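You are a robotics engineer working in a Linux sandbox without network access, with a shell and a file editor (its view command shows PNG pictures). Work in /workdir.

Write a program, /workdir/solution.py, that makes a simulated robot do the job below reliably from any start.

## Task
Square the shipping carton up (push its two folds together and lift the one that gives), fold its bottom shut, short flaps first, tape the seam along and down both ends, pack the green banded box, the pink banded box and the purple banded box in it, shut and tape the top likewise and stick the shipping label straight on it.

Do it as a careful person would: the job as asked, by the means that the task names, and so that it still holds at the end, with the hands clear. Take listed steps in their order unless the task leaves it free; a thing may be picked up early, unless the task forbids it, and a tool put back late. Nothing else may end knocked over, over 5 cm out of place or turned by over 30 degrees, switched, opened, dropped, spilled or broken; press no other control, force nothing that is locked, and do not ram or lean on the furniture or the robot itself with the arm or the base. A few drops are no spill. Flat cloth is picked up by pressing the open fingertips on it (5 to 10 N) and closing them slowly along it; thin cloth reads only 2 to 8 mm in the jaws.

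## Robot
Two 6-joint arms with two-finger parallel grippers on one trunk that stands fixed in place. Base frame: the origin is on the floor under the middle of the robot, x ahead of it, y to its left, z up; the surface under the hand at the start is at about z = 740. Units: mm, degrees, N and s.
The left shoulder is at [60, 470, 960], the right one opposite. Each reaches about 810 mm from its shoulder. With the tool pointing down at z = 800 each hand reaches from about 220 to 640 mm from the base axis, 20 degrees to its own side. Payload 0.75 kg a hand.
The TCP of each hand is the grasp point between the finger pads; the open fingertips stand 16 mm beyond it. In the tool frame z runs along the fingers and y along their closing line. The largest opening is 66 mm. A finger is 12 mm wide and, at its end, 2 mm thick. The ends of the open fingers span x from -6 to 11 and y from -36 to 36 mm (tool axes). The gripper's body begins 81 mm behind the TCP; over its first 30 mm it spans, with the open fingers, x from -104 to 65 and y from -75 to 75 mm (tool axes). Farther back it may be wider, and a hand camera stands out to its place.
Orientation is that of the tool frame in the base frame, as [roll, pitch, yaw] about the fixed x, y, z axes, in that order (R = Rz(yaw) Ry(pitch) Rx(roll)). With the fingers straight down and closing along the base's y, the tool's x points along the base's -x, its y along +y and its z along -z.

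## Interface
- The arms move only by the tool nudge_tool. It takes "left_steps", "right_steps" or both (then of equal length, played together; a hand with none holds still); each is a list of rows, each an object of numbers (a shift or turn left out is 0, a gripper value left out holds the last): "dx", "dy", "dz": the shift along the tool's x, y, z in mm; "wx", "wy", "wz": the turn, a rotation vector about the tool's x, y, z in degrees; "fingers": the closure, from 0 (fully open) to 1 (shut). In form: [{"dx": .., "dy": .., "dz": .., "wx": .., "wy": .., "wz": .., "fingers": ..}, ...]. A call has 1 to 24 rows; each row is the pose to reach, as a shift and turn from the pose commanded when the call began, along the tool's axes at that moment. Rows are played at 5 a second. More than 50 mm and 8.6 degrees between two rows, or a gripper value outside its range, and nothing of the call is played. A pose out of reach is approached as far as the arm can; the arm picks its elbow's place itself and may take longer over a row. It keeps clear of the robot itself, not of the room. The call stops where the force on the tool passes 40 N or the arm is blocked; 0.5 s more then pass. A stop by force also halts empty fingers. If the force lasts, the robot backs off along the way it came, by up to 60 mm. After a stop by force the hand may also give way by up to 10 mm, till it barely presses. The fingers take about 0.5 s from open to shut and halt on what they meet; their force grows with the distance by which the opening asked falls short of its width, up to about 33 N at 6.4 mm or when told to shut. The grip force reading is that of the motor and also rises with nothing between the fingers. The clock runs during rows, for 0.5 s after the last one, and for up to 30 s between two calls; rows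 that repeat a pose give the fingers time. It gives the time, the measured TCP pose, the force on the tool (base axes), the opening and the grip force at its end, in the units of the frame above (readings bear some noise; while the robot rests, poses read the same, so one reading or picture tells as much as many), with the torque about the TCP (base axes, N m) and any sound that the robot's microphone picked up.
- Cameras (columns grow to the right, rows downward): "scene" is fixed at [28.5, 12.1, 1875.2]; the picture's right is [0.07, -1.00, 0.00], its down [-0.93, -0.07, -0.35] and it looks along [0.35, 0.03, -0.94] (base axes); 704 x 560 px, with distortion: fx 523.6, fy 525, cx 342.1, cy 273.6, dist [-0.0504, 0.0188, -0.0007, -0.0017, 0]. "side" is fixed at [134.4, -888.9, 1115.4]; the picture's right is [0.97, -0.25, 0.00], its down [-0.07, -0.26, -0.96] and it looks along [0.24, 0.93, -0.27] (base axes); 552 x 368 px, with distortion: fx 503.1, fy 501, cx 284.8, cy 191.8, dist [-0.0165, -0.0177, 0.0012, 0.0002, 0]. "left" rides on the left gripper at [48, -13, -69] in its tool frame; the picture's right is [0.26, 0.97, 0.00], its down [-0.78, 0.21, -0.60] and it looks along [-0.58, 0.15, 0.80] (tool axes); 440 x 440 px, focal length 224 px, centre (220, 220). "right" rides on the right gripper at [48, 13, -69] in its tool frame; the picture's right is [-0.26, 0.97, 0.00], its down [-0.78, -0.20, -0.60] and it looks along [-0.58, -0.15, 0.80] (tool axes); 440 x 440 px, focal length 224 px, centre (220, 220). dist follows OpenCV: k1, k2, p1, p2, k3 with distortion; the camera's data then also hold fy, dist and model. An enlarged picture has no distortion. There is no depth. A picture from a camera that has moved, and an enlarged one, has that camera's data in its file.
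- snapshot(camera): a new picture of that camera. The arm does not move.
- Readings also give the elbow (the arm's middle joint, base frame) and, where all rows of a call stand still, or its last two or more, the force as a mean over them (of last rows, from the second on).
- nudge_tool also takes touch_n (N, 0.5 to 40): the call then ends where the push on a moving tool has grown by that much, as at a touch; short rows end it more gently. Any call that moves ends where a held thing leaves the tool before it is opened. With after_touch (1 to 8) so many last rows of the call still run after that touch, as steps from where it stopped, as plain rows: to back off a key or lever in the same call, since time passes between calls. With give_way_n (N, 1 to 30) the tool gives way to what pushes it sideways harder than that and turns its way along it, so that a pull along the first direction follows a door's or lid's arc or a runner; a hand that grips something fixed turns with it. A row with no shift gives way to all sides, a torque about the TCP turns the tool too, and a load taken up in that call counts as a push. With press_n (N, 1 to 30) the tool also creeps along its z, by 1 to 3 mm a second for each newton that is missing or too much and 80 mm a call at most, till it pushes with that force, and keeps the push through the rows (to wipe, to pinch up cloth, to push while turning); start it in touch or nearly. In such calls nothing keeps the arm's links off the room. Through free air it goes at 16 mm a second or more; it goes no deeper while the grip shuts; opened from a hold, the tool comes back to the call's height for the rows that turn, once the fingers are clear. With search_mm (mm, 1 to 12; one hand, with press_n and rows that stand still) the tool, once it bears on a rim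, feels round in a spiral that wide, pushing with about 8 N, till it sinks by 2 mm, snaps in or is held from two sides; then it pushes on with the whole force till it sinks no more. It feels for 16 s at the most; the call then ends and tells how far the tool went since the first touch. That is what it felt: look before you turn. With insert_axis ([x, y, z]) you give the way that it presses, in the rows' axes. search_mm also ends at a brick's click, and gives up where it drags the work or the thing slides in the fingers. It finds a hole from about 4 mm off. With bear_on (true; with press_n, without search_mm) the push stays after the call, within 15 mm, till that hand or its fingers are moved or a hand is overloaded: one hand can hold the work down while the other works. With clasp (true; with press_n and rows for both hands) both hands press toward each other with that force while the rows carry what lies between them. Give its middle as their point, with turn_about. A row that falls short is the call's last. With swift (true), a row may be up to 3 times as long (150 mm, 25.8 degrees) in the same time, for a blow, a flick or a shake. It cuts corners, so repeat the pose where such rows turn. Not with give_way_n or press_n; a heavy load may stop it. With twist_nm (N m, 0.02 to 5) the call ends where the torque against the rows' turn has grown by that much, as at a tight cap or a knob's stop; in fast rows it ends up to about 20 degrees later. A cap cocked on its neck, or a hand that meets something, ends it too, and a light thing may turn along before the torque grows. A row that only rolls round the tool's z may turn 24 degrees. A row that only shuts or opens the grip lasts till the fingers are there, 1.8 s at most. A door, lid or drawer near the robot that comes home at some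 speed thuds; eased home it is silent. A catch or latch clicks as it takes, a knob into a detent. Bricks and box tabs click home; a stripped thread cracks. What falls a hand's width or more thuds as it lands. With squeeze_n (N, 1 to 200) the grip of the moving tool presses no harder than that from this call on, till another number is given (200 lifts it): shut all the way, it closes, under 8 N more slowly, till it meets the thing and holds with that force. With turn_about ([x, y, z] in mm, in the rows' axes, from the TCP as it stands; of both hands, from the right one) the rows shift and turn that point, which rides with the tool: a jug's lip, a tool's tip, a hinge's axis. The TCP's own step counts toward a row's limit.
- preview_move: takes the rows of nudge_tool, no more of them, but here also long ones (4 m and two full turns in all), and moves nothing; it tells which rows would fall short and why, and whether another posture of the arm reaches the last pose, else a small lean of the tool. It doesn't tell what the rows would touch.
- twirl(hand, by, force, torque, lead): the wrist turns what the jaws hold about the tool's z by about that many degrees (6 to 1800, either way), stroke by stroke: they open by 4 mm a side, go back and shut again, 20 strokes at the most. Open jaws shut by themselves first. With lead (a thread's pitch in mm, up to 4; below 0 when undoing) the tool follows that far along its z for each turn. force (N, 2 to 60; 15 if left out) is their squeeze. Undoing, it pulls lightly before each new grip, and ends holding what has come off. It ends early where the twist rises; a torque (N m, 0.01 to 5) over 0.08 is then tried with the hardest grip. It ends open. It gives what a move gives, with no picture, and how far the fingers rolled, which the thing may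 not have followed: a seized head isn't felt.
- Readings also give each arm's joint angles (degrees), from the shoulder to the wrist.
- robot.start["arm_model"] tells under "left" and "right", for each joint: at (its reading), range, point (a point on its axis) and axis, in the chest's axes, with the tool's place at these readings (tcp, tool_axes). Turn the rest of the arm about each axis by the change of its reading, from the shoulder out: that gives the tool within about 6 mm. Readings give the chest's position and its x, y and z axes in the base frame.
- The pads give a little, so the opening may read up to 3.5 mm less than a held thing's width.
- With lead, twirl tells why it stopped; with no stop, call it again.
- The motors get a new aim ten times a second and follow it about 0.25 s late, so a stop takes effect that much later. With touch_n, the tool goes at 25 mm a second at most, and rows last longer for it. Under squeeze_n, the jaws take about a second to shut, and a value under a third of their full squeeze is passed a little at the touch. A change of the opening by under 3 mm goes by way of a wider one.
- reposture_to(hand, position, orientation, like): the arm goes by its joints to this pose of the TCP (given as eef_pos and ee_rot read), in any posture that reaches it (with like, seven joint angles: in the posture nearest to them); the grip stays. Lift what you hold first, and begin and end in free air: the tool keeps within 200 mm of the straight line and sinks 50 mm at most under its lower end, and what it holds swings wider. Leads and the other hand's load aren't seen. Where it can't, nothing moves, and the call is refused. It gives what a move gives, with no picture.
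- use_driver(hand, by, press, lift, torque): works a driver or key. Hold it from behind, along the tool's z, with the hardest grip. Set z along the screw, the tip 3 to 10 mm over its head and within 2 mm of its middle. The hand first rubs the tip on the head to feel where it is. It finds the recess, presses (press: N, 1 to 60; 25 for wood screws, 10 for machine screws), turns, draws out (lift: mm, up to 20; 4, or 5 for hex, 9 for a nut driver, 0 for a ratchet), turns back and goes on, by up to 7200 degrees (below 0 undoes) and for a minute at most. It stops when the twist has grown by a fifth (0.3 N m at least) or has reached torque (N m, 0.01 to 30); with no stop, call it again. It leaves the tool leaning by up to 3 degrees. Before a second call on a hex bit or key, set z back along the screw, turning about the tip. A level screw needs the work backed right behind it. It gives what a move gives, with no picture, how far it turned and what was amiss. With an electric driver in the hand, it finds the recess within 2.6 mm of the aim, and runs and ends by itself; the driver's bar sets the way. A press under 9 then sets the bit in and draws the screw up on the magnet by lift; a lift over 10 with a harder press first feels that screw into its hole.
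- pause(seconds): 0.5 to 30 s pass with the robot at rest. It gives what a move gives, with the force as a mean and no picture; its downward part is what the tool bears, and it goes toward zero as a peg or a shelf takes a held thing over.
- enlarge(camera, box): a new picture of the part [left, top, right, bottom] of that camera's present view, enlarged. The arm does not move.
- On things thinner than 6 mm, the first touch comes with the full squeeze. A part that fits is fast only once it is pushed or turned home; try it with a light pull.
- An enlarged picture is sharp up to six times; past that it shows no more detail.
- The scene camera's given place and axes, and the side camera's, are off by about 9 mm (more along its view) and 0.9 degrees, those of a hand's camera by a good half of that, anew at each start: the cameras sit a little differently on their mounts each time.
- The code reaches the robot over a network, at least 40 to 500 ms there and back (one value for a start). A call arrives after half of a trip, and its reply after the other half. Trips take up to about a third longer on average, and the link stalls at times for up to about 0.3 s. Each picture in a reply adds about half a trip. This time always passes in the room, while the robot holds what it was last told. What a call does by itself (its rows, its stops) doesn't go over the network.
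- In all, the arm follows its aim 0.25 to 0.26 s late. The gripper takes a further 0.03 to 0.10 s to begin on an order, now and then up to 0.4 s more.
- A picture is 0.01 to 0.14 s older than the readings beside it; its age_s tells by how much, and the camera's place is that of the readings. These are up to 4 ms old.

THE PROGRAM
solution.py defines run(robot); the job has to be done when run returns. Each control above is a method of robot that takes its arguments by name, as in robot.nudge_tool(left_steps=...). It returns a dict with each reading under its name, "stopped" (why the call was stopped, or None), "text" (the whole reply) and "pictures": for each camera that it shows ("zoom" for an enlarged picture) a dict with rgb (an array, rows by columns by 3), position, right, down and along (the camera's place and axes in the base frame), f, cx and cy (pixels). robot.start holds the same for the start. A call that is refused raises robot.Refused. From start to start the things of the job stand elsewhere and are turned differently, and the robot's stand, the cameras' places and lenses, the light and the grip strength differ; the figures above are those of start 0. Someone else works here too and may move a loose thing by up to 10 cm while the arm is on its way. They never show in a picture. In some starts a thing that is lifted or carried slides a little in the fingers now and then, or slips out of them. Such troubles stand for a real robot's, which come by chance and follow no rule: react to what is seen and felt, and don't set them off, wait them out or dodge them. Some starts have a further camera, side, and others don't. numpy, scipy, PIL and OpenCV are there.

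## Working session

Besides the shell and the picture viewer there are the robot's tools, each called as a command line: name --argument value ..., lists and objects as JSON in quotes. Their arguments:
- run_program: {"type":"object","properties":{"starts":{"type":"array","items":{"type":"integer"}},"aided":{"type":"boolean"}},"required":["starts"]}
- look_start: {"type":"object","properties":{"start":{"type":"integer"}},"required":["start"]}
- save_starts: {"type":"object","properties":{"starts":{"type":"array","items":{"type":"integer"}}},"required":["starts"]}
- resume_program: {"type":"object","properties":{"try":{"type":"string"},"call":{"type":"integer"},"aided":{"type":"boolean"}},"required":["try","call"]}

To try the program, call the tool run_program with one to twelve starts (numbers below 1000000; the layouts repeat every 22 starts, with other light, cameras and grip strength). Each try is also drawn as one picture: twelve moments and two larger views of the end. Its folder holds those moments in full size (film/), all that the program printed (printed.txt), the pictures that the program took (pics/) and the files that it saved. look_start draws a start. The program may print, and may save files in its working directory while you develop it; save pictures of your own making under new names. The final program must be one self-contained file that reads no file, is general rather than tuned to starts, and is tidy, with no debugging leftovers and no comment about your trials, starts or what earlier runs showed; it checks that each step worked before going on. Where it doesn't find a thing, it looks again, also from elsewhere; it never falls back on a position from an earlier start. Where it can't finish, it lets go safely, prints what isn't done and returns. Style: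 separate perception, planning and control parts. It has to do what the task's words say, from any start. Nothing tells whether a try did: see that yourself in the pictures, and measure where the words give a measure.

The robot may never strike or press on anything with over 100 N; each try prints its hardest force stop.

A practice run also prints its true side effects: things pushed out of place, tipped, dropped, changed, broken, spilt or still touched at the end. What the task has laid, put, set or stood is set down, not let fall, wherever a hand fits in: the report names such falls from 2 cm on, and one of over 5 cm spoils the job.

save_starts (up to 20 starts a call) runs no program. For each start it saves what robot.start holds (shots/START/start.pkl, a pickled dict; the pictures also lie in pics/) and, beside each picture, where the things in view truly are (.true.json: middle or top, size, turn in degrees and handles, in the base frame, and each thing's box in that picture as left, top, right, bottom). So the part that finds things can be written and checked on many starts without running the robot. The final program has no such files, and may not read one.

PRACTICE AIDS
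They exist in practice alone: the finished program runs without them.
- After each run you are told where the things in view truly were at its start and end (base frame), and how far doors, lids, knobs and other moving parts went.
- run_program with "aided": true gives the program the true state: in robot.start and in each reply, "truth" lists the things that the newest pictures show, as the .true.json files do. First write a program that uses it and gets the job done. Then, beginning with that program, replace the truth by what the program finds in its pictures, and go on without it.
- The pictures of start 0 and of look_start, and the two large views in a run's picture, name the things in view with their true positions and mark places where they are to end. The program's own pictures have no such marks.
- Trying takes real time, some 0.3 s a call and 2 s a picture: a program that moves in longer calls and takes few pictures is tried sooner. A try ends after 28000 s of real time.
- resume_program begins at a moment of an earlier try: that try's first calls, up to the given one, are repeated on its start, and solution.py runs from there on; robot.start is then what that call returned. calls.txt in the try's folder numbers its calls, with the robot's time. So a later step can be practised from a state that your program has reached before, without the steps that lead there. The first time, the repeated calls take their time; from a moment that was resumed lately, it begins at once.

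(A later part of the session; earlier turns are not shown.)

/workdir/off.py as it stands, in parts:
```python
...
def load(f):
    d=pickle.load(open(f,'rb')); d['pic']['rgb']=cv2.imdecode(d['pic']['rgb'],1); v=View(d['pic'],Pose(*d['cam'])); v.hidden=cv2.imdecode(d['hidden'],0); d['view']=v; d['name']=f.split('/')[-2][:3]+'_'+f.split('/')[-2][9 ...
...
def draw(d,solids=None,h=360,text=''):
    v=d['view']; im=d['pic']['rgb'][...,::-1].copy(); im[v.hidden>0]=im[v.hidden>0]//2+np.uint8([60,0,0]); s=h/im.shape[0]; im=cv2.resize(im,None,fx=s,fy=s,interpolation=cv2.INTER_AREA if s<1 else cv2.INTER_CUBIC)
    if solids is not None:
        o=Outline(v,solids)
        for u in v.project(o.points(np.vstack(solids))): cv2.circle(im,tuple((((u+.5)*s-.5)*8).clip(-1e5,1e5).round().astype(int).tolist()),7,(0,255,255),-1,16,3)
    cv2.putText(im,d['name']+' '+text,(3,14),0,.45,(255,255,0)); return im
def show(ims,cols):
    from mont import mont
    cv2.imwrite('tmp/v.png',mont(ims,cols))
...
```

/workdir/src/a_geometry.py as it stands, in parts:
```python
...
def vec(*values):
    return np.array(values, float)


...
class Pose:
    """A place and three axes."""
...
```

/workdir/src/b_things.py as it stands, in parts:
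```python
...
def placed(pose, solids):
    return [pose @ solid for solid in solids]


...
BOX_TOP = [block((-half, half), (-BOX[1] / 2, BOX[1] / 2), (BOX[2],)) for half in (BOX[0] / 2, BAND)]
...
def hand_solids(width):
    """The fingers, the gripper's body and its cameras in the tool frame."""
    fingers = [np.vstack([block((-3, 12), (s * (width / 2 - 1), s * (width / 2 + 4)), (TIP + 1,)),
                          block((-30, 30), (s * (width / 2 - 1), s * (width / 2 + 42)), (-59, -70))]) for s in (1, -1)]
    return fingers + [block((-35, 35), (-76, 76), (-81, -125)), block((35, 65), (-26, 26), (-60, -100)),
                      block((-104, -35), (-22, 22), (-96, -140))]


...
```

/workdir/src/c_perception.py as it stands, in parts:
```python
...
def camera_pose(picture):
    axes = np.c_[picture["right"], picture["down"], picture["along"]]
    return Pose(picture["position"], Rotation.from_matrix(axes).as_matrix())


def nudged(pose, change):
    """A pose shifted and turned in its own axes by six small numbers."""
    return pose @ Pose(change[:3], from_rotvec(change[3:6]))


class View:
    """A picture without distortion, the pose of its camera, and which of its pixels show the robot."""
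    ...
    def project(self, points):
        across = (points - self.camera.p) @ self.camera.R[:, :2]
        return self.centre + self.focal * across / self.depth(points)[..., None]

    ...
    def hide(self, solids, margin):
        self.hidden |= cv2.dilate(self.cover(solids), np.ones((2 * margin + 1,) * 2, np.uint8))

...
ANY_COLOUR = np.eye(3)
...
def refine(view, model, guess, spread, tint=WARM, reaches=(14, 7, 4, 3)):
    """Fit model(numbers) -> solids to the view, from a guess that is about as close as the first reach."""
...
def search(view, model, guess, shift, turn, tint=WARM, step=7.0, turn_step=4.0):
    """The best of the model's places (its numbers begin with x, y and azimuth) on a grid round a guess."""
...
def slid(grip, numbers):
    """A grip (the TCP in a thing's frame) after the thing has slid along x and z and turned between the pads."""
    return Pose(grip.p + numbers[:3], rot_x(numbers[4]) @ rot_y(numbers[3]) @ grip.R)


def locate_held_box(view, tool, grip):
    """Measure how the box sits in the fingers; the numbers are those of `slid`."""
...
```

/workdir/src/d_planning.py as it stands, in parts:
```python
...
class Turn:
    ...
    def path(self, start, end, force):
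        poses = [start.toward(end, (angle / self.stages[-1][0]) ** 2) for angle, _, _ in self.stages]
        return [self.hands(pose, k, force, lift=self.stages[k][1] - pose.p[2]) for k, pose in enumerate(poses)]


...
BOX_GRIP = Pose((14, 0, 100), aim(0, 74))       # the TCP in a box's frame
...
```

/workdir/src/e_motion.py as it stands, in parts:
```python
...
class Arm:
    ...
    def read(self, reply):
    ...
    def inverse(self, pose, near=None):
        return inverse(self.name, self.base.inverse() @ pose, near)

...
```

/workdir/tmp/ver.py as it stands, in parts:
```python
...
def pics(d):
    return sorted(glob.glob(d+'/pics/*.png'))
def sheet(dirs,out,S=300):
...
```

```bash
cd /workdir && sed -n 259,420p src/c_perception.py; sed -n 360,397p src/d_planning.py
```

```text
    tones = np.linalg.norm(np.fmin(*steps) + np.fmax(*steps), axis=1) / 2       # one side will do if the other is hidden
    log('>> tones', (tones * 1000).round())
    return tones


def bare_on_lid(view, pose):
    """Whether a stretch of the seam is seen to lack tape."""
    return (tape_tones(view, pose.shifted(Z * LID), range(-110, 111, 20)) < 0.027).any()


def bare_on_end(view, pose, side):
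    """Whether the tape is seen not to run unbroken down this end."""
    return (tape_tones(view, pose @ Pose(X * side * (HALF_LENGTH + CARD), rot_y(-90)), (18, 36, 55)) < 0.07).any()


def locate_held_label(view, frame):
    """Measure how the label hangs from the fingers, against the frame in which it should lie between them.

    The numbers tell how far it is off along and across, how far it is turned, and how far its free end droops.
    """
    def model(numbers):
        label = frame @ Pose(X * PINCH) @ level(*numbers[:2], 0, numbers[2]) @ Pose(X * -PINCH)
        bend, sides = -LABEL[0] / 6, (-LABEL[1] / 2, LABEL[1] / 2)
        return [label @ block((-LABEL[0] / 2, bend), sides, (0,)),
                label @ Pose(X * bend, rot_y(numbers[3])) @ block((0, LABEL[0] / 2 - bend), sides, (0,))]
    return locate(view, model, (0, 0, 0, 15), (10, 10, 10, 4), 0, 24, BLUE)


# How a band's logarithms of red, green and blue differ from those of the brown beside it
BAND_TONES = {"green": vec(-0.78, -0.18, -0.15), "pink": vec(0.1, -0.05, 0.37), "purple": vec(-0.56, -0.59, 0.09)}


def unlikeness(logs, view, colour, place, grid=np.zeros((1, 3))):
    """How unlike the top of the box with this band the picture is at a place, for each shift of a grid."""
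    spots = block((-67, -35, -23, 0, 23, 35, 67), (-22, 22), (0,))
    seen = sample(logs, view.project(level(*place[:2], BOARDS + BOX[2], place[2]) @ spots + grid[:, None]))
    costs = []
    for vividness in (1.0, 1.6):                                        # cameras differ in it
        plain = seen - np.outer(np.abs(spots[:, 0]) < BAND, BAND_TONES[colour] * vividness)
        brown = np.nansum(plain, axis=1) / np.maximum(np.isfinite(plain).sum(axis=1), 1)
        errors = plain - brown[:, None]
        errors -= 0.7 * errors.mean(axis=2, keepdims=True)              # shadows count for little
        costs.append(np.nan_to_num(np.linalg.norm(errors, axis=2) / vividness, nan=0.15).mean(axis=1)
                     + np.maximum(0.4 - brown @ WARM, 0))
    return np.minimum(*costs)


def spot_box(view, colour, near, shift):
    """Search a wide stretch of a view for the box with this band."""
    offsets = np.arange(-shift, shift + 1, 5.0)
    grid, logs, angles = block(offsets, offsets, (0,)), view.tint(ANY_COLOUR), range(0, 180, 6)
    costs = np.array([unlikeness(logs, view, colour, (*near[:2], angle), grid) for angle in angles])
    turn, spot = np.unravel_index(costs.argmin(), costs.shape)
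    guess = vec(*near[:2] + grid[spot, :2], angles[turn])
    log('>>     unlike %s %.2f' % (colour, costs.min()))
    if costs.min() > 0.22 or min(BAND_TONES, key=lambda other: unlikeness(logs, view, other, guess)[0]) != colour:
        return Sighting(guess, 0.0, 0.0)
    return refine(view, box_model, guess, (10, 10, 5), ANY_COLOUR, (6, 4, 3))


def locate_box(view, colour, guess, shift, turn):
    """Measure a box from close by. Shadows and the band's edges can pass for its ends, so its colours decide."""
    first = locate(view, box_model, (*guess, 0), (10, 10, 3, 6), shift / 2, turn / 3, ANY_COLOUR).numbers
    fits = [refine(view, box_model, first + np.r_[rot_z(first[2]) @ X * along, 0], (10, 10, 3, 6), ANY_COLOUR, (7, 4, 3))
            for along in range(-44, 45, 11)]
    logs = view.tint(ANY_COLOUR)
    return max(fits, key=lambda seen: seen.fitting - 3 * unlikeness(logs, view, colour, seen.numbers)[0])


def locate_thing(view, name, guess, shift, turn):
    """Find the gun, the label or the box with a band of this colour within `shift` mm and `turn` degrees of a guess."""
    if name in BAND_TONES:
        seen = locate_box(view, name, guess, shift, turn) if shift < BOX[1] else spot_box(view, name, guess, shift)
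    else:
        model, tint = (gun_model, WARM) if name == "gun" else (label_model, BLUE)
        seen = locate(view, model, (*guess, 0), (20, 20, 5, 3), shift, turn, tint)
    return Sighting(seen.numbers[:3], seen.in_sight, seen.fitting)


class HandShot:
    """A hand camera's view, with the joint readings and the camera's stated mount."""

    def __init__(self, hand, view, angles, mount):
        self.hand, self.view, self.angles, self.mount = hand, view, angles, mount


def calibrate(scene, shots, carton):
    """How the arms and cameras differ from their stated build, from views of the flat carton, whose place is fitted too.

    Gives the carton's numbers, the scene camera's error, each hand's (base, joint offsets, mount error)
    and the share of the outlines that fits.
    """
    stated = scene.camera
    first = {"left": 9, "right": 27}
    prior = np.r_[carton, np.zeros(42)]
    arm_spread = [4.0] * 3 + [0.25] * 3 + [0.5] * 3 + [2.0] * 3 + [4.0] * 3 + [0.4] * 3
    spread = np.r_[30, 30, 3, 6, 6, 10, [0.6] * 3, arm_spread * 2]
    views = [scene] + [shot.view for shot in shots]
    images = [view.tint(WARM) for view in views]

    def errors(x):
        return {h: (nudged(Pose(SHOULDER[h]), x[k:k + 6]) @ Pose(-SHOULDER[h]), x[k + 6:k + 12], x[k + 12:k + 18])
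                for h, k in first.items()}

    def arrange(x):
        scene.camera, arms = nudged(stated, x[3:9]), errors(x)
        for shot in shots:
            base, offset, mount = arms[shot.hand]
            shot.view.camera = nudged(base @ forward(shot.hand, shot.angles + offset) @ shot.mount, mount)
        return flat_carton(x[:3])

    def misfit(x):
        corners = np.vstack(arrange(x))
        return np.concatenate([outline.misfit(corners) for outline in outlines])

    numbers = prior
    for reach in (50, 35, 20, 10, 5, 4):
        solids = arrange(numbers)
        outlines = [Outline(view, solids).seek(np.vstack(solids), image, reach) for view, image in zip(views, images)]
        numbers = robust_fit(misfit, numbers, prior, spread, reach / 2.5)
    fitting = (np.abs(misfit(numbers)) < 2.5).sum() / sum(outline.visible for outline in outlines)
    return numbers[:3], numbers[3:9], errors(numbers), fitting
    return Stop(pose @ tip_at((30, -58, LID + 3 + height), aim(115, 40)), 1, -Z * force)


# -- Packing
BOX_WEIGHT = 2.0
BOX_GRIP = Pose((14, 0, 100), aim(0, 74))       # the TCP in a box's frame
OVER_THE_TABLE = vec(380, 340, 1080)            # the TCP between the boxes and the carton, with a box above the flaps
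SLOTS = {"green": -1, "pink": 1, "purple": 0}   # along the carton: the two outer boxes go in first


def box_frame(place):
    """A box's frame, with x the way along it that points away from the left shoulder."""
    outward = heading(place[:2] - SHOULDER["left"][:2])
    return level(place[0], place[1], BOARDS, outward + wrap(place[2] - outward, 180))


def box_grasp(box):
    """The TCP on a standing box; the hand leans a little where the arm would be stretched or near the wall."""
    def strain(pose):
        return max(stretch("left", pose) - 585, 0) + max((pose @ np.vstack(hand_solids(66)))[:, 1].max() - 618, 0)
    poses = [box @ Pose(BOX_GRIP.p, rot_x(lean) @ BOX_GRIP.R) for lean in sorted(range(-8, 9), key=abs)]
    return min(poses, key=strain)


def over_box(place, height):
    return eased("left", box_grasp(box_frame(place)).shifted(Z * height))


def slot_frame(slot, tilt=0.0):
    return level((84 if tilt else 70) * slot, 0, 2 * CARD - LID, -90)


def in_slot(pose, grip, slot, height, dip=0.0, back=0.0, tilt=15.0):
    """A box above its slot. It dips its far corner to pass the flaps, and tilts its foot toward the carton's end."""
    box = Pose((back, 0, height)).turned(rot_y(-dip), vec(back - BOX[0] / 2, 0, height))
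    box = box.turned(rot_x(slot * tilt), vec(0, -BOX[1] / 2 * slot, height))
    return pose @ slot_frame(slot, tilt) @ box @ grip
```

```bash
cd /workdir && grep -h ">> held\|>> down\|>> packed" runs/07[2-9]*/log.txt runs/08[01]*/log.txt | wc -l; python3 - <<'P'
import re,glob,numpy as np
H=[];Pk=[]
for f in sorted(glob.glob('runs/0[678]*/log.txt')):
    seq=[]
    for l in open(f):
        m=re.search(r'>> held \[(.*?)\] (\S+) (\S+)',l)
        if m:
            v=[float(x) for x in m.group(1).replace(',',' ').split()]+[float(m.group(2)),float(m.group(3))]
            H.append(v)
            if abs(v[3])>4 or v[2]>4 or v[6]<0.6: print(f.split('/')[1],l.strip()[:110])
        m=re.search(r'>> packed \[(.*?)\] (\S+) (\S+)',l)
        if m: Pk.append([float(x) for x in m.group(1).replace(',',' ').split()]+[float(m.group(2)),float(m.group(3))])
H=np.array(H);Pk=np.array(Pk);np.set_printoptions(precision=2,suppress=True)
print(len(H));print(np.percentile(H,[0,1,10,50,90,99,100],axis=0));print(np.percentile(Pk,[0,1,10,50,90,99,100],axis=0))
P
```

```text
1203
062_start30 >> held [ 1.  -0.2  1.4  4.7  0.2] 0.48 1.00
063_start44 >> held [0.8 0.1 4.6 2.6 0.2] 0.48 0.86
067_start56 >> held [0.2 0.2 1.3 1.1 0.2] 0.44 0.44
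067_start56 >> held [ 0.1  0.1  1.1  1.  -0. ] 0.44 0.44
067_start56 >> held [ 0.6 -0.3  1.1  1.6 -0.1] 0.44 0.56
067_start56 >> held [-0.7  0.   3.5 -7.2 -0.1] 0.43 0.52
067_start56 >> held [ 0.6 -0.   2.3 -4.2 -0. ] 0.42 0.51
067_start56 >> held [-0.2 -0.1  1.9  1.5 -0.2] 0.45 0.50
067_start56 >> held [-0.1  0.   1.7  1.7 -0.2] 0.45 0.59
067_start56 >> held [-0.2  0.   5.   5.3 -0. ] 0.48 0.51
068_start63 >> held [-0.1 -0.4  6.4  1.3 -0.2] 0.49 0.74
068_start63 >> held [-0.  -0.  -0.2  0.2 -0. ] 0.49 0.52
068_start63 >> held [ 0.  -0.1 -1.   1.2 -0.1] 0.49 0.56
068_start63 >> held [-0.   0.  -0.2 -0.3 -0. ] 0.50 0.59
069_start72 >> held [ 2.3 -0.   6.1  1.7  0. ] 0.47 0.90
072_start73 >> held [ -0.9   0.1   1.7 -10.5   0.4] 0.40 0.66
072_start73 >> held [ 0.2 -0.  -0.1 -0.1  0.1] 0.39 0.57
072_start73 >> held [-0.6 -0.1  6.1 -9.9  0.4] 0.39 0.47
072_start77 >> held [-0.5 -0.   4.1  2.6  0.4] 0.47 0.92
072_start77 >> held [-1.3  0.5  4.2  2.3  0.4] 0.49 0.96
073_start81 >> held [-1.1 -0.1  1.5  4.4  0.2] 0.42 0.77
073_start84 >> held [ 2.   0.2  5.6  4.3 -0.1] 0.48 1.00
073_start84 >> held [ 0.1 -0.3 -2.9 -0.2 -0.4] 0.44 0.58
073_start84 >> held [-0.3 -0.1 -3.3  0.1  0. ] 0.43 0.52
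073_start84 >> held [-0.4  0.1 -3.6  0.2  0.1] 0.42 0.58
073_start84 >> held [-0.2 -0.3 -3.2  0.  -0.1] 0.42 0.58
074_start84 >> held [-0.7  0.   5.3  0.7  0.1] 0.47 0.75
074_start87 >> held [1.7 0.1 4.1 4.  0.1] 0.49 0.92
077_start117 >> held [ 0.5 -0.1  6.8  0.4  0. ] 0.44 0.98
077_start118 >> held [-0.2 -0.2  0.9  4.4  0.5] 0.44 1.00
081_start128 >> held [-0.6  0.1 -0.2 -0.   0.1] 0.45 0.57
081_start128 >> held [-0.2  0.  -0.1 -0.   0.1] 0.46 0.57
081_start128 >> held [-0.7  0.2 -0.4  0.   0.1] 0.46 0.53
081_start129 >> held [-0.2  0.1 -0.  -0.4  0.1] 0.42 0.58
081_start129 >> held [-0.3  0.2 -0.1 -0.3  0.2] 0.42 0.53
1155
[[ -2.7   -0.6   -6.8  -10.5   -0.7    0.39   0.44]
 [ -2.1   -0.4   -3.35  -2.5   -0.4    0.4    0.56]
 [ -1.    -0.2   -0.9   -0.4   -0.2    0.41   0.81]
 [ -0.1    0.     0.     0.1    0.     0.44   0.96]
 [  0.2    0.2    0.6    0.7    0.2    0.47   1.  ]
 [  1.     0.5    4.     2.9    0.5    0.49   1.  ]
 [  2.7    0.8    6.8    5.3    0.7    0.51   1.  ]]
[[ -86.6    -8.4  -806.2     0.98    0.5 ]
 [ -85.95   -7.88 -806.2     1.      0.56]
 [ -81.3    -5.2  -806.2     1.      0.81]
 [   2.5    -0.3  -806.2     1.      0.91]
 [  87.8     3.02 -806.2     1.      1.  ]
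 [  90.63    6.   -806.2     1.      1.  ]
 [  91.      8.1  -806.2     1.      1.  ]]
```

```bash
cd /workdir && grep -n "class Eyes" -A48 src/e_motion.py; cat > tmp/h205.py <<'P'
import sys; sys.path.insert(0,'/workdir')
from off import *
import json
def raw(f):
    j=json.load(open(f+'.json')); j['rgb']=cv2.imread(f+'.png')[...,::-1].copy(); return j
P
cat runs/082_start205/pics/000_left.json; python3 -c "
import pickle,glob
d=pickle.load(open(sorted(glob.glob('/workdir/runs/081_start128/view_*.pkl'))[-20],'rb')); print(d.keys(), d['mounts'], d['stage'], d['kind'])"
```

```text
258:class Eyes:
259-    """Takes pictures and places their cameras truly."""
260-
261-    def __init__(self, motion):
262-        self.motion = motion
263-        pictures = motion.robot.start["pictures"]
264-        self.whole = View(pictures["scene"], camera_pose(pictures["scene"]))
265-        self.scene_error = np.zeros(6)
266-        self.mounts = {h: motion.arms[h].reading.inverse() @ camera_pose(pictures[h]) for h in HANDS}
267-
268-    def arm_solids(self, hand):
269-        arm = self.motion.arms[hand]
270-        elbow, wrist, R = arm_points(hand, arm.angles + arm.offset)
271-        joints = (SHOULDER[hand], elbow, wrist, wrist + 90 * R[:, 2])
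272-        knuckle = np.vstack([np.eye(3) * 55, np.eye(3) * -55, block(*[(-32, 32)] * 3)])
273-        return placed(arm.pose, hand_solids(arm.width)) + [np.vstack([a + knuckle, b + knuckle])
274-                                                           for a, b in zip(joints, joints[1:])]
275-
276-    def scene(self, point, radius):
277-        """The scene camera's enlarged view of what lies within `radius` of a point."""
278-        middle = self.whole.project(np.array(point, float))
279-        half = radius * self.whole.focal / self.whole.depth(np.array(point, float))
280-        size = self.whole.hidden.shape[::-1]
281-        box = np.r_[np.clip(middle - half, 0, size), np.clip(middle + half, 0, size)]
282-        picture = self.motion.robot.enlarge(camera="scene", box=[int(v) for v in box])["pictures"]["zoom"]
283-        view = View(picture, nudged(camera_pose(picture), self.scene_error))
284-        view.hide(self.arm_solids("left") + self.arm_solids("right"), 4)
285-        return view
286-
287-    def hand(self, hand):
288-        arm = self.motion.arms[hand]
289-        view = View(self.motion.robot.snapshot(camera=hand)["pictures"][hand], arm.pose @ self.mounts[hand])
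290-        view.hide(placed(arm.pose, hand_solids(arm.width)[:2]), 8)
291-        return view
{"position": [271.5, 257.3, 1151.5], "right": [-0.2547, 0.967, 0.0084], "down": [0.7815, 0.2008, 0.5907], "along": [0.5696, 0.157, -0.8069], "f": 224.4, "cx": 220.0, "cy": 220.0, "age_s": 0.022}dict_keys(['stage', 'kind', 'args', 'pic', 'cam', 'hidden', 'T', 'arms', 'mounts']) {'left': (array([ 40.74381594, -14.23498639, -60.65036287]), array([[ 0.25836998, -0.77382085, -0.57831327],
       [ 0.96603424,  0.20991634,  0.15070828],
       [ 0.0047762 , -0.59760891,  0.80177352]])), 'right': (array([ 40.73077901,  10.42932045, -59.55607515]), array([[-0.25415465, -0.77425185, -0.57960287],
       [ 0.96711936, -0.19772003, -0.15995915],
       [ 0.00924958, -0.60119952,  0.79904542]]))} seal2 scene
```

```bash
cd /workdir && cat > tmp/h205.py <<'P'
import sys; sys.path.insert(0,'/workdir')
from off import *
import json
np.set_printoptions(precision=1,suppress=True)
log=lambda *a:None
def raw(f):
    j=json.load(open(f+'.json')); j['rgb']=cv2.imread(f+'.png')[...,::-1].copy(); return j
MOUNT=Pose((48,-13,-69),Rotation.from_matrix(np.c_[[0.26,0.97,0],[-0.78,0.21,-0.6],[-0.58,0.15,0.8]]).as_matrix())
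def hv(f,mount,width=54):
    p=raw(f); v=View(p,mount); v.hide(hand_solids(width)[:2],8); return p,v
def mount_from(f):
    p,v=hv(f,MOUNT)
    s=refine(v,lambda x:placed(nudged(Pose(),x).inverse()@BOX_GRIP.inverse(),BOX_TOP),np.zeros(6),(8,8,8,.5,.5,.5),ANY_COLOUR,(12,8,6,4,2,1.5))
    return nudged(Pose(),s.numbers)@MOUNT,s
if __name__=='__main__':
    D='runs/082_start205/pics/'
    m,s=mount_from(D+'323_left'); print(m.p,s.numbers,s.fitting)
    ims=[]
    for n in ('317','330','348','351','353','356','358'):
        p,v=hv(D+n+'_left',m)
        s=locate_held_box(v,Pose(),BOX_GRIP)
        model=lambda x: placed(slid(BOX_GRIP,x).inverse(),BOX_TOP)
        fits=[refine(v,model,(dx,0,dz,t,0),(4,2,8,10,4),ANY_COLOUR,(6,4,2,1.5)) for t in range(-70,71,7) for dz in (0,8) for dx in (0,)]
        b=max(fits,key=lambda f:f.fitting*min(f.in_sight,.45))
        print(n,s.numbers,'%.2f %.2f'%(s.in_sight,s.fitting),'| wide',b.numbers,'%.2f %.2f'%(b.in_sight,b.fitting))
        d=dict(view=v,pic=dict(rgb=p['rgb'][...,::-1]),name=n)
        ims+=[draw(d,model(s.numbers)),draw(d,model(b.numbers))]
    show(ims[4:],4)
P
python3 tmp/h205.py
```

```text
[ 49.7 -17.2 -65.9] [ 1.7 -4.2  3.1  0.  -0.   0. ] 1.0
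317 [-0.2  0.  -0.4  0.7  0.4] 0.42 1.00 | wide [-0.2  0.  -0.4  0.7  0.4] 0.42 1.00
330 [-0.1  0.1 -0.5  0.7  0.5] 0.42 0.98 | wide [-0.3  0.1 -0.3  0.8  0.4] 0.42 1.00
348 [ 0.2  0.2  0.5  0.7 -0.1] 0.41 0.93 | wide [ 0.2  0.2  0.5  0.7 -0.1] 0.41 0.93
351 [ 0.4  0.1  0.8  0.3 -0. ] 0.41 0.88 | wide [ 0.4  0.1  0.8  0.3 -0. ] 0.41 0.88
353 [-0.6 -0.   5.   8.4  0. ] 0.46 0.57 | wide [ 0.3  0.2 -1.2 23.3 -0.1] 0.47 0.65
356 [ 0.2 -0.1  7.5  6.2 -0.1] 0.46 0.53 | wide [ 0.   0.4 -1.3 33.7 -0.2] 0.49 0.62
358 [ 0.3 -0.1  7.3  5.9 -0.1] 0.46 0.36 | wide [-0.  -0.   0.4 52.4 -0.1] 0.52 0.58
```

View /workdir/tmp/v.png

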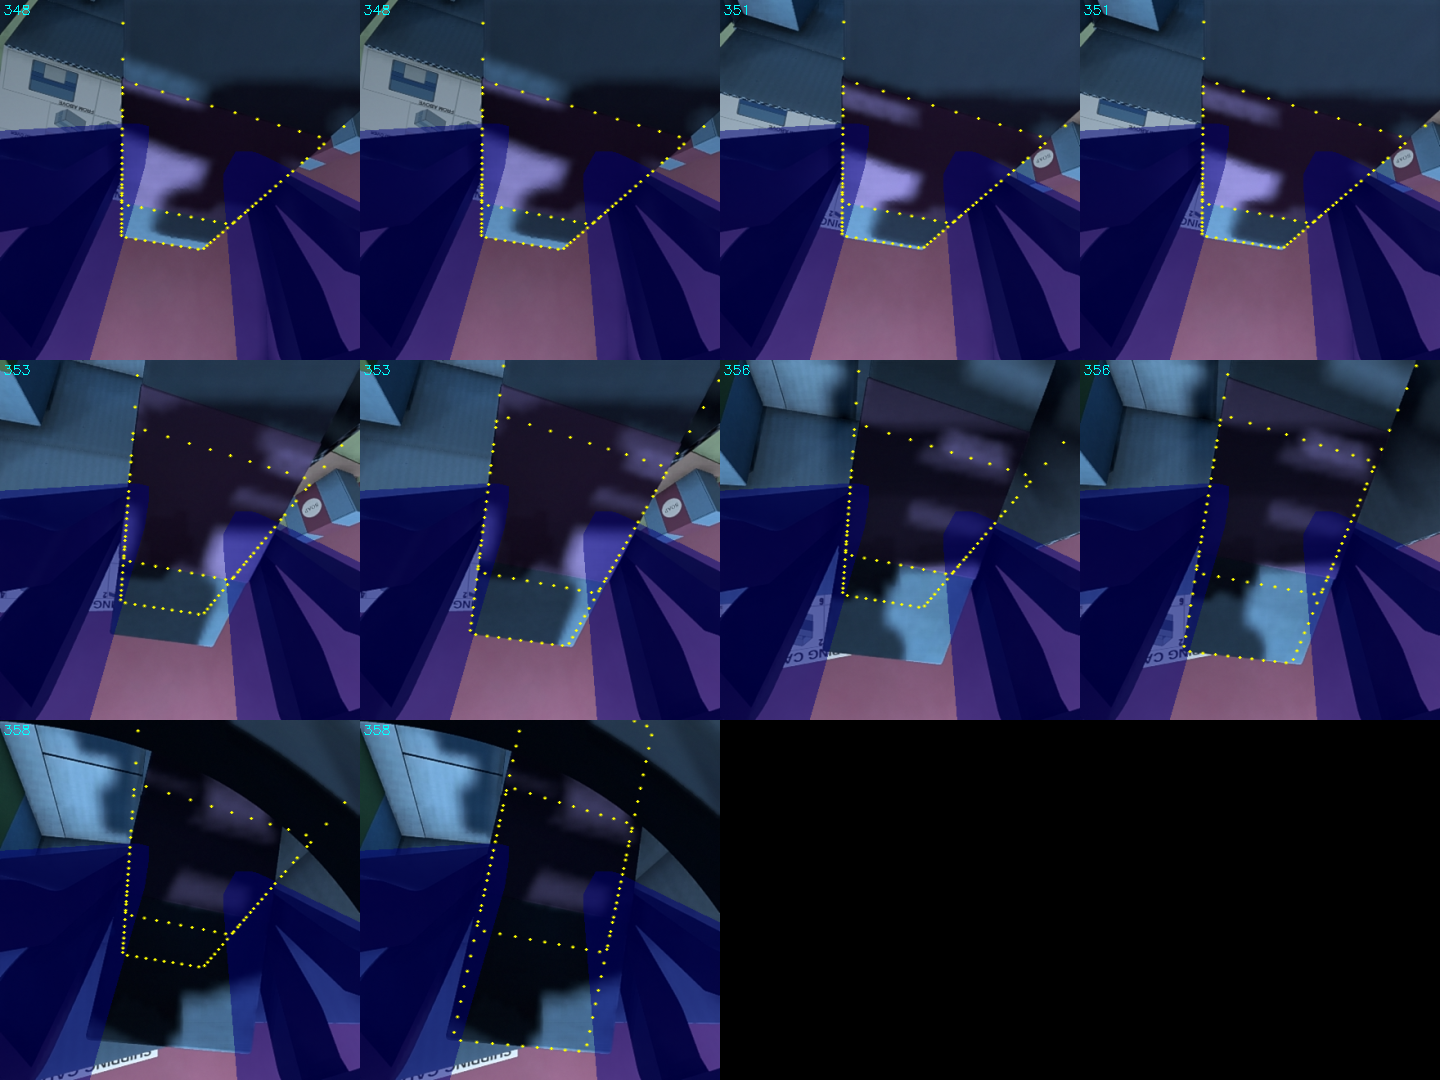

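```bash
cd /workdir && cat > tmp/h205b.py <<'P'
exec(open('tmp/h205.py').read().split("if __name__")[0])
import re
def pink_pics(D):
    fs=sorted(glob.glob(D+'pics/*.png')); names=[os.path.basename(f)[:-4] for f in fs]
    idx=[i for i,n in enumerate(names) if n.endswith('left') and int(n.split('_')[0])>290]
    # runs of >=5 consecutive left pictures
    runs=[];cur=[]
    for i in idx:
        if cur and i==cur[-1]+1: cur.append(i)
        else:
            if len(cur)>=5: runs.append(cur)
            cur=[i]
    if len(cur)>=5: runs.append(cur)
    return [[D+'pics/'+names[i] for i in r] for r in runs]
if __name__=='__main__':
    ims=[]
    for s in range(200,212):
        D='runs/082_start%d/'%s; R=pink_pics(D)
        m,f=mount_from(R[0][1]); 
        p,v=hv(R[1][1],m); B=BOX_GRIP.inverse()
        im=np.clip(255*(p['rgb'][...,::-1]/255.)**.7,0,255).astype(np.uint8).copy()
        # expected far flap: box at height 178, back -6; flap x=+82.5 in slot frame, top at 204, hinge 120
        for z,c in ((206-178,(0,255,255)),(122-178,(255,255,0))):
            for y in range(-200,-20,8):
                u=v.project(B@vec(82.5+6,y,z)); cv2.circle(im,tuple(int(a) for a in u.round()),1,c,-1)
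        cv2.putText(im,str(s),(3,14),0,.5,(255,255,0)); ims.append(cv2.resize(im[:240,:240],(400,400)))
    show(ims,4)
P
python3 tmp/h205b.py; sed -n 1,30p src/b_things.py
```

```text
# ---------------------------------------------------------------------------
# The things of the job, each as a list of convex solids (arrays of corners)
# ---------------------------------------------------------------------------
CARD = 3.5                      # thickness of the carton's board
HALF_LENGTH, HALF_WIDTH = 120.0, 82.5       # inside the walls
SHORT_HINGE, LONG_HINGE, FLAP = 60.7, 64.5, 84.0
LID = LONG_HINGE + CARD / 2     # from the carton's middle to a shut end's outer face
FLAT_SHEAR = 2.0
OPEN, SHORTS_IN, SPRUNG, SHUT = (0, 0), (90, 0), (90, 53), (90, 90)     # folds of an end's short and long flaps
BOARDS = TABLE + 6.0            # the boards on which goods and tools stand
BOX = vec(146.0, 56.0, 108.0)
BAND = 29.0                     # half the width of a box's band
LABEL = vec(114.0, 76.0)
PINCH = 20 - LABEL[0] / 2       # where along the label, from its middle, the fingertips hold it
FEEDER_TOP = 821.0
ROLLER, NOSE = vec(137, -54, 30.5), vec(147, -54, 0)      # of the tape gun, as it lies on its board
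ROLLER_RADIUS = 13.0
TITLES = {"green": "green banded box", "pink": "pink banded box", "purple": "purple banded box",
          "gun": "tape gun", "label": "label"}


def block(xs, ys, zs):
    return np.array([(x, y, z) for x in xs for y in ys for z in zs], float)


def drum(centre, radius, zs):
    return np.array([(centre[0] + radius * cos(a), centre[1] + radius * sin(a), z)
                     for a in range(0, 360, 12) for z in zs])
```

View /workdir/tmp/v.png

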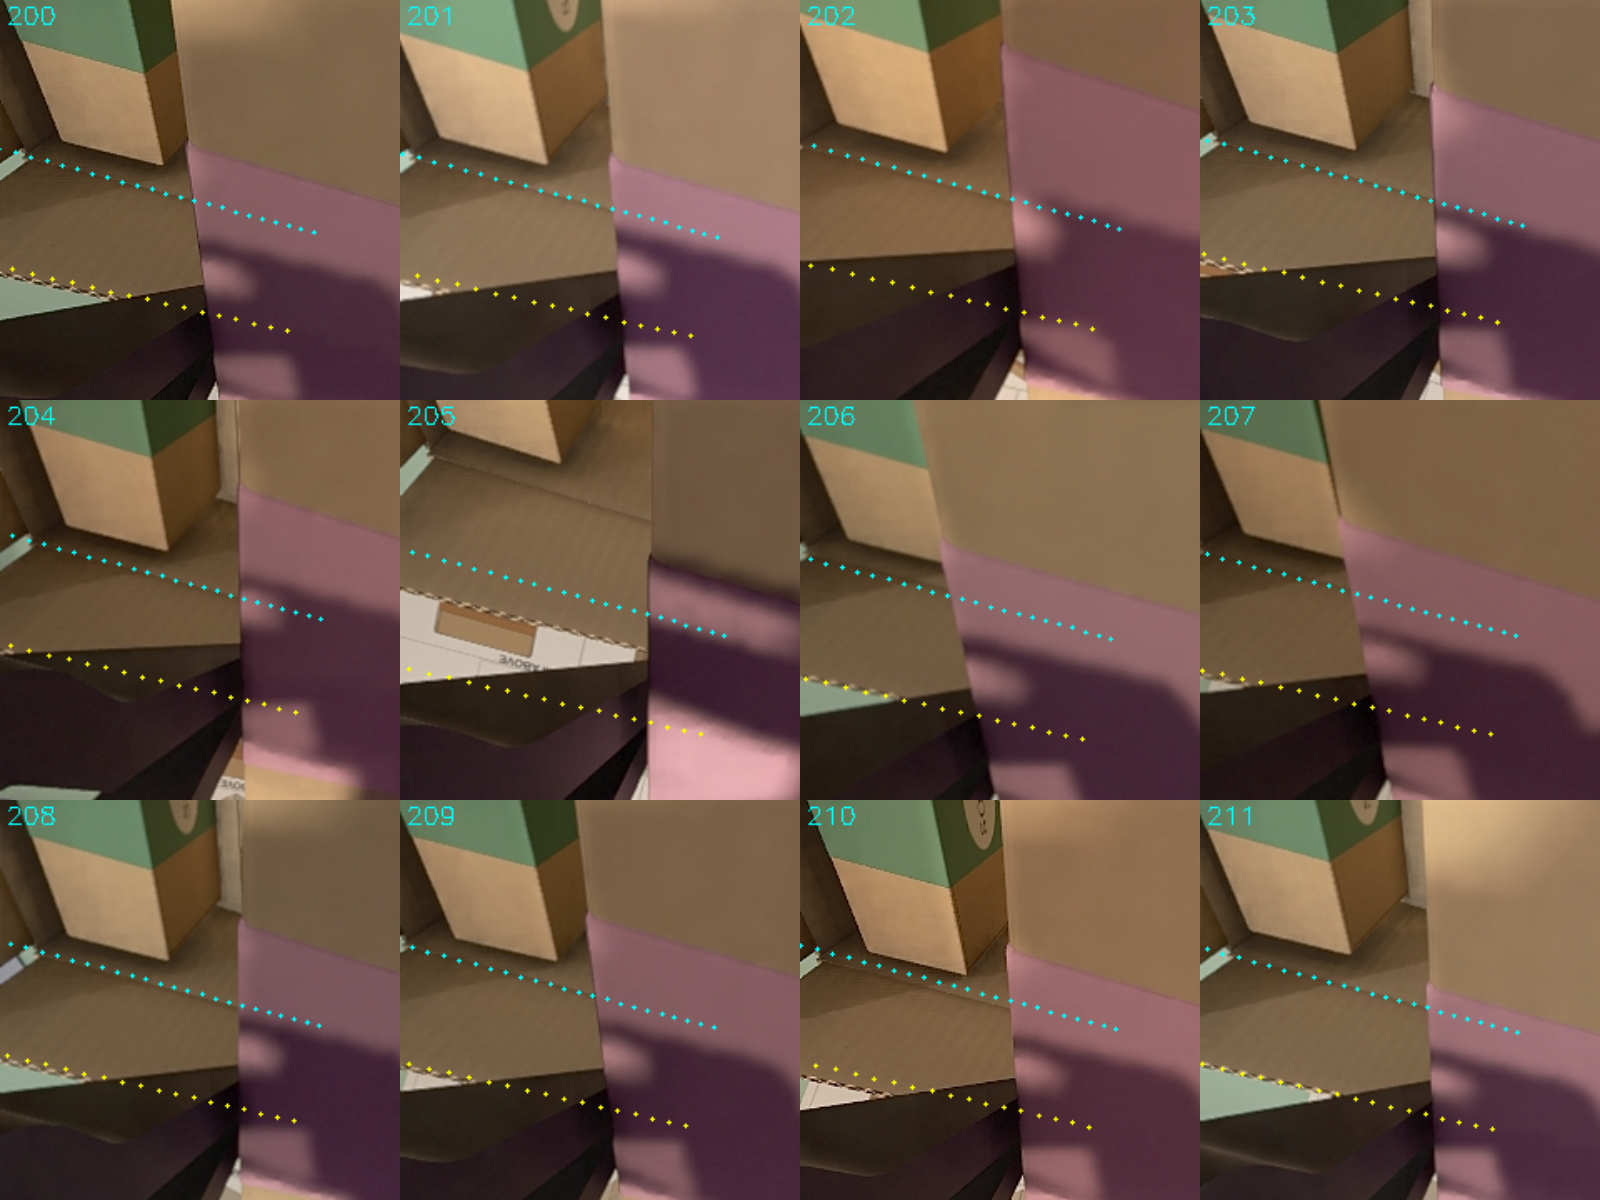

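```bash
cd /workdir && cat > tmp/h205c.py <<'P'
exec(open('tmp/h205b.py').read().split("if __name__")[0])
for s in (204,205,206):
    D='runs/082_start%d/'%s
    for R in pink_pics(D):
        for f in R:
            j=json.load(open(f+'.json')); c=camera_pose(j); t=c@MOUNT.inverse()
            print(s,f[-8:],t.p,'pitch %.1f'%np.degrees(np.arctan2(-t.R[2,2],t.R[0,2])),'lean %.1f'%np.degrees(np.arcsin(t.R[2,1])))
        print()
P
python3 tmp/h205c.py; sed -n 1,257p src/e_motion.py
```

```text
# ---------------------------------------------------------------------------
# Control: moving the arms
# ---------------------------------------------------------------------------
STIFFNESS = vec(68.0, 265.0, 260.0, 40.0, 60.0, 10.4)     # N m a radian, from the waist to the wrist


class Arm:
    """One arm: where it is told to be, where it is, and what its joints' offsets and friction are."""

    def __init__(self, name, reply):
        self.name = name
        self.base = Pose()                                          # how the arm's foot stands off its stated place
        self.offset = np.zeros(6)                                   # true angles less read angles
        self.drag = np.c_[np.zeros(6), [0.15, 0.55, 0.45, 0.25, 0.3, 0.25]]   # droop and friction band
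        self.drag_cov = np.tile(np.diag([0.3, 0.03]), (6, 1, 1))
        self.way = np.zeros(6)
        self.load, self.load_at = 0.0, np.zeros(3)                  # weight held (N), and where (tool frame)
        self.read(reply)
        self.resync()
        self.in_step = True                                         # whether the robot's command is known exactly

    def read(self, reply):
        rpy = reply[self.name + "_ee_rot"]
        self.reading = Pose(reply[self.name + "_eef_pos"], rot_z(rpy[2]) @ rot_y(rpy[1]) @ rot_x(rpy[0]))
        angles = np.delete(np.array(reply[self.name + "_joint angles"], float), 2)
        finer = inverse(self.name, self.reading, angles)
        self.angles = finer if finer is not None and np.abs(finer - angles).max() < 0.5 else angles
        self.force = np.array(reply[self.name + "_ft_force"], float)
        self.width = reply[self.name + "_gripper_width"]

    def resync(self):
        """After a stop the robot's command is about where the arm is."""
        self.command, self.aim, self.goal_angles = self.reading, Stop(self.pose), self.angles + self.offset
        self.in_step = False

    def correct(self, base, offset):
        self.base, self.offset, self.goal_angles = base, offset, self.goal_angles + offset - self.offset
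        self.aim = Stop(self.forward(self.goal_angles), self.aim.fingers, self.aim.push, self.aim.at)

    def forward(self, angles):
        return self.base @ forward(self.name, angles)

    def inverse(self, pose, near=None):
        return inverse(self.name, self.base.inverse() @ pose, near)

    def margin(self, pose):
        """How far (degrees) the joints stay within their ranges at a pose."""
        angles = self.inverse(pose)
        return joint_margin(None if angles is None else angles - self.offset)

    def swing(self, start, end):
        """The most that a joint turns between two poses."""
        first = self.inverse(start)
        last = None if first is None else self.inverse(end, first)
        return 0.0 if last is None else np.abs(last - first).max()

    @property
    def goal(self):
        return self.aim.pose

    @property
    def pose(self):
        return self.forward(self.angles + self.offset)

    @property
    def tip(self):
        return self.pose @ vec(0, 0, TIP)

    @property
    def stretched(self):
        return self.angles[2] < 70

    @property
    def error(self):
        """From where the working point was sent to where it is."""
        return self.pose @ self.aim.at - self.goal @ self.aim.at

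    def allowance(self, way):
        """How far the joints' commands must lie beyond where they are to rest, coming this way."""
        return way * self.drag[:, 1] - self.drag[:, 0]

    def commands(self, stops, free):
        """For each stop the (goal angles, way, give, command angles); the command makes up for offsets and friction too."""
        out, way = [], self.way.copy()
        last = self.angles + self.offset if free else self.goal_angles
        near = self.goal_angles
        for stop in stops:
            pose = stop.pose
            near = self.inverse(pose, near)
            if joint_margin(None if near is None else near - self.offset) < 1.0:
                raise Trouble("the %s arm cannot reach %s" % (self.name, np.round(pose.p)))
            moves = np.abs(near - last) > 0.06
            way = np.where(moves, np.sign(near - last), way)
            last = np.where(moves, near, last)
            torque = (stop.push @ jacobian(self.name, near, pose @ stop.at)
                      + self.load * Z @ jacobian(self.name, near, pose @ self.load_at))
            give = np.degrees(torque / 1000 / STIFFNESS)
            out.append((near, way, give, near - self.offset + self.allowance(way) + give))
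        return out

    def learn(self, before, error):
        """After a move through free air, refine the droop and friction of the joints that moved or should have."""
        driven = np.maximum(np.abs(self.angles - before), np.abs(self.goal_angles - self.offset - before)) > 0.15
        for j in np.flatnonzero(driven & (np.abs(error) < 2.5)):
            H = vec(1, -self.way[j])
            P = self.drag_cov[j] + np.diag([0.02, 0.0005])
            gain = P @ H / (H @ P @ H + 0.03)
            self.drag[j] += gain * (error[j] - H @ self.drag[j])
            self.drag_cov[j] = P - np.outer(gain, H @ P)
        self.drag[:, 1] = np.clip(self.drag[:, 1], 0.0, 1.0)


class Motion:
    """Plays paths of true poses. A waypoint is a Pose or a Stop."""

    ROWS = 24

    def __init__(self, robot):
        self.robot = robot
        self.reply, self.sounds = robot.start, []
        self.arms = {h: Arm(h, robot.start) for h in HANDS}
        self.left, self.right = self.arms["left"], self.arms["right"]

    def take(self, reply):
        self.reply = reply
        self.sounds += [word.strip() for line in reply["text"].splitlines() if line.startswith("heard:")
                        for word in line[6:].split(",")]
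        for arm in self.arms.values():
            arm.read(reply)
            if reply.get("stopped"):
                arm.resync()
        return reply

    def spread(self, paths, step, turn):
        """Cut the waypoints of one or both hands into rows that are played together."""
        rows = {h: [] for h in paths}
        at = {h: self.arms[h].aim for h in paths}
        for points in zip(*paths.values()):
            points = {h: w if isinstance(w, Stop) else Stop(w) for h, w in zip(paths, points)}
            gaps = np.array([at[h].pose.gap(w.pose) + (np.linalg.norm(w.push - at[h].push),
                                                       self.arms[h].swing(at[h].pose, w.pose)) for h, w in points.items()])
            n = max(1, int(np.ceil((gaps / (step, turn, 2.0, 14.0)).max() - 1e-6)))
            for h, stop in points.items():
                rows[h] += [at[h].toward(stop, (k + 1) / n) for k in range(n)]
                at[h] = stop
        return rows

    def move(self, left=None, right=None, step=30.0, turn=6.0, free=True):
        """Follow the waypoints; `free` tells that nothing is touched.

        The joints' friction alone can set off a force stop, the more so in a stretched arm, so the rest of the way is
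        tried again after one.
        """
        paths = {h: w if isinstance(w, list) else [w] for h, w in zip(HANDS, (left, right)) if w is not None}
        idle = {h: arm.aim for h, arm in self.arms.items() if h not in paths}
        rest = self.follow(self.spread(paths, step, turn), free)
        for _ in range(3 if any(arm.stretched for arm in self.arms.values()) else 1):
            if rest:
                count = len(next(iter(rest.values())))
                rest.update({h: [stop] * count for h, stop in idle.items()})
                rest = self.follow(self.spread(rest, min(step, 12), turn), False)
        if rest:
            raise Trouble("the robot %s" % self.reply["stopped"])

    def follow(self, rows, free):
        """Play rows in as many calls as it takes; gives the rows that a stop left over."""
        for h in rows:
            self.arms[h].commands(rows[h], free)            # raises before anything moves if one is out of reach
        for first in range(0, len(next(iter(rows.values()))), self.ROWS):
            if not self.play({h: r[first:first + self.ROWS] for h, r in rows.items()}, free):
                row = re.search(r"row (\d+)", self.reply["stopped"])
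                return {h: r[first:first + self.ROWS][int(row[1]) - 1 if row else -1:] + r[first + self.ROWS:]
                        for h, r in rows.items()}
        return None

    def together(self, pairs, **options):
        """Move both hands along (left, right) pairs of waypoints."""
        self.move([pair[0] for pair in pairs], [pair[1] for pair in pairs], **options)

    def play(self, rows, free):
        plans, steps = {}, {}
        for h, hand_rows in rows.items():
            arm = self.arms[h]
            plans[h] = arm.commands(hand_rows, free)
            steps[h + "_steps"], previous = [], arm.command
            for (*_, angles), stop in zip(plans[h], hand_rows):
                target = forward(h, angles)
                excess = max(np.array(previous.gap(target)) / (49.0, 8.4))
                previous = previous.toward(target, 1 / excess) if excess > 1 else target
                change = arm.command.inverse() @ previous
                row = dict(zip(("dx", "dy", "dz", "wx", "wy", "wz"), map(float, np.r_[change.p, to_rotvec(change.R)])))
                if stop.fingers is not None:
                    row["fingers"] = float(stop.fingers)
                steps[h + "_steps"].append(row)
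            plans[h] = plans[h][-1] + (previous, arm.angles)
        reply = self.take(self.robot.nudge_tool(**steps))
        if "left the tool" in (reply["stopped"] or "") and (self.left.load or self.right.load):
            raise Trouble("it slipped out of the fingers")
        if reply["stopped"]:
            return False
        for h, (goal_angles, way, give, angles, command, before) in plans.items():
            arm = self.arms[h]
            arm.aim, arm.goal_angles, arm.way, arm.command = rows[h][-1], goal_angles, way, command
            if h + " hand out of reach" in reply["text"]:
                arm.resync()
            elif free and arm.in_step:
                arm.learn(before, arm.angles - angles + give)
            elif free:                                      # where the arm has come to rest tells what its command is
                arm.command, arm.in_step = forward(h, arm.angles + arm.allowance(way) + give), True
        return True

    def sweep(self, hand, pose, count=8):
        """Waypoints on which the joints go evenly to a pose."""
        arm = self.arms[hand]
        start, end = arm.goal_angles, arm.inverse(pose)
        if end is None:
            raise Trouble("the %s arm cannot reach %s" % (hand, np.round(pose.p)))
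        return [arm.forward(start + (end - start) * (k + 1) / count) for k in range(count)]

    def settle(self, hands, within=1.2, tries=3):
        """In free air, correct the hands till their working points are that close to where they were sent."""
        for _ in range(tries):
            off = {h: [self.arms[h].aim] * 2 for h in hands if np.linalg.norm(self.arms[h].error) > within}
            if not off:
                return
            self.move(**off)

    def bear(self, tries=6, **stops):
        """Press on the surfaces at these stops; tells for each hand the shift from where its surface was expected."""
        shifts = {h: np.zeros(3) for h in stops}
        for _ in range(tries):
            self.move(**{h: stop.shifted(shifts[h]) for h, stop in stops.items()}, step=6, free=False)
            sinking = []
            for h, stop in stops.items():
                way = unit(stop.push)
                sinking.append(way @ self.arms[h].error)
                shifts[h] += way * sinking[-1]
            if np.abs(sinking).max() < 0.7:
                break
        return shifts

    def grip(self, hand, fingers):
        """Move only the fingers; tells the opening."""
        self.take(self.robot.nudge_tool(**{hand + "_steps": [{"fingers": float(fingers)}] * 3}))
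        return self.arms[hand].width

    def wait(self, seconds):
        self.take(self.robot.pause(seconds=seconds))

    def travel(self, fingers=None, **targets):
        """Take one or both hands through free air to these poses or stops, by their joints."""
        stops = {h: w if isinstance(w, Stop) else Stop(w, fingers) for h, w in targets.items()}
        self.move(**{h: [Stop(pose, stop.fingers) for pose in self.sweep(h, stop.pose)] for h, stop in stops.items()},
                  step=45, turn=8)

Traceback (most recent call last):
  File "/workdir/tmp/h205c.py", line 1, in <module>
    exec(open('tmp/h205b.py').read().split("if __name__")[0])
    ~~~~^^^^^^^^^^^^^^^^^^^^^^^^^^^^^^^^^^^^^^^^^^^^^^^^^^^^^
  File "<string>", line 1
    exec(open('tmp/h205.py').read().split("
                                          ^
SyntaxError: unterminated string literal (detected at line 1)
```

```bash
cd /workdir && python3 - <<'P'
a=open('tmp/h205.py').read().split("if __name__")[0]
b=open('tmp/h205b.py').read().split('\n',1)[1].split("if __name__")[0]
open('tmp/hb.py','w').write(a+b)
c=open('tmp/h205c.py').read().split('\n',1)[1]
open('tmp/h205c.py','w').write("exec(open('tmp/hb.py').read())\n"+c)
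P
python3 tmp/h205c.py
```

```text
204 332_left [ 354.8   23.1 1090.2] pitch 56.8 lean 3.0
204 338_left [ 365.9   27.4 1029.4] pitch 72.0 lean 2.5
204 340_left [371.6  29.2 983.5] pitch 72.4 lean -7.2
204 342_left [371.1  38.5 934.1] pitch 72.9 lean -12.0
204 344_left [371.3  37.8 865.6] pitch 73.0 lean -12.4

204 362_left [ 361.7  163.4 1092.3] pitch 56.9 lean 2.9
204 366_left [ 372.5  163.5 1025.9] pitch 72.8 lean 3.0
204 368_left [379.6 158.  987.7] pitch 71.4 lean 12.7
204 370_left [378.7 149.  935.8] pitch 70.7 lean 17.7
204 373_left [378.5 148.7 864.2] pitch 71.0 lean 17.4

204 394_left [ 355.3   92.1 1094. ] pitch 56.7 lean 2.9
204 398_left [ 368.7   93.9 1028.3] pitch 72.5 lean 2.6
204 401_left [374.4  92.5 985.9] pitch 72.1 lean 2.9
204 403_left [374.8  93.7 935.2] pitch 72.2 lean 3.0
204 405_left [375.1  92.9 862.8] pitch 72.4 lean 2.9

205 317_left [ 358.5   17.1 1094.8] pitch 57.8 lean -0.2
205 323_left [ 370.1   16.  1031.9] pitch 71.7 lean -1.5
205 325_left [377.5  18.3 984.1] pitch 74.1 lean -10.5
205 327_left [375.4  26.5 936.3] pitch 73.7 lean -15.8
205 330_left [377.9  25.6 869. ] pitch 72.8 lean -15.9

205 348_left [ 360.8  156.  1094.2] pitch 57.6 lean -0.4
205 351_left [ 370.9  155.7 1039.5] pitch 60.7 lean -0.8
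205 353_left [376.  147.6 999.4] pitch 60.4 lean 8.7
205 356_left [378.8 137.2 957.5] pitch 66.9 lean 14.2
205 358_left [375.4 132.1 893.1] pitch 69.7 lean 14.4

206 340_left [ 354.7   22.2 1082.2] pitch 60.9 lean -0.7
206 344_left [ 365.5   22.5 1022. ] pitch 76.9 lean -1.1
206 346_left [371.2  25.4 975.7] pitch 76.9 lean -10.1
206 348_left [371.7  35.2 926.9] pitch 76.2 lean -15.0
206 350_left [373.5  37.  860.8] pitch 75.0 lean -15.2

206 369_left [ 361.4  160.1 1086. ] pitch 60.5 lean -1.6
206 373_left [ 371.   160.8 1024.6] pitch 75.4 lean -2.3
206 375_left [377.3 158.6 983.9] pitch 74.8 lean 8.1
206 377_left [377.7 149.6 934.1] pitch 74.4 lean 12.7
206 379_left [377.9 149.2 861.1] pitch 74.7 lean 12.8

206 399_left [ 352.9   89.  1083.9] pitch 61.4 lean -1.2
206 403_left [ 367.4   91.4 1025.4] pitch 76.2 lean -2.3
206 405_left [374.6  91.3 982.4] pitch 76.1 lean -2.2
206 407_left [374.6  91.2 931.4] pitch 75.4 lean -2.2
206 409_left [376.9  92.4 858.7] pitch 75.2 lean -2.1
```

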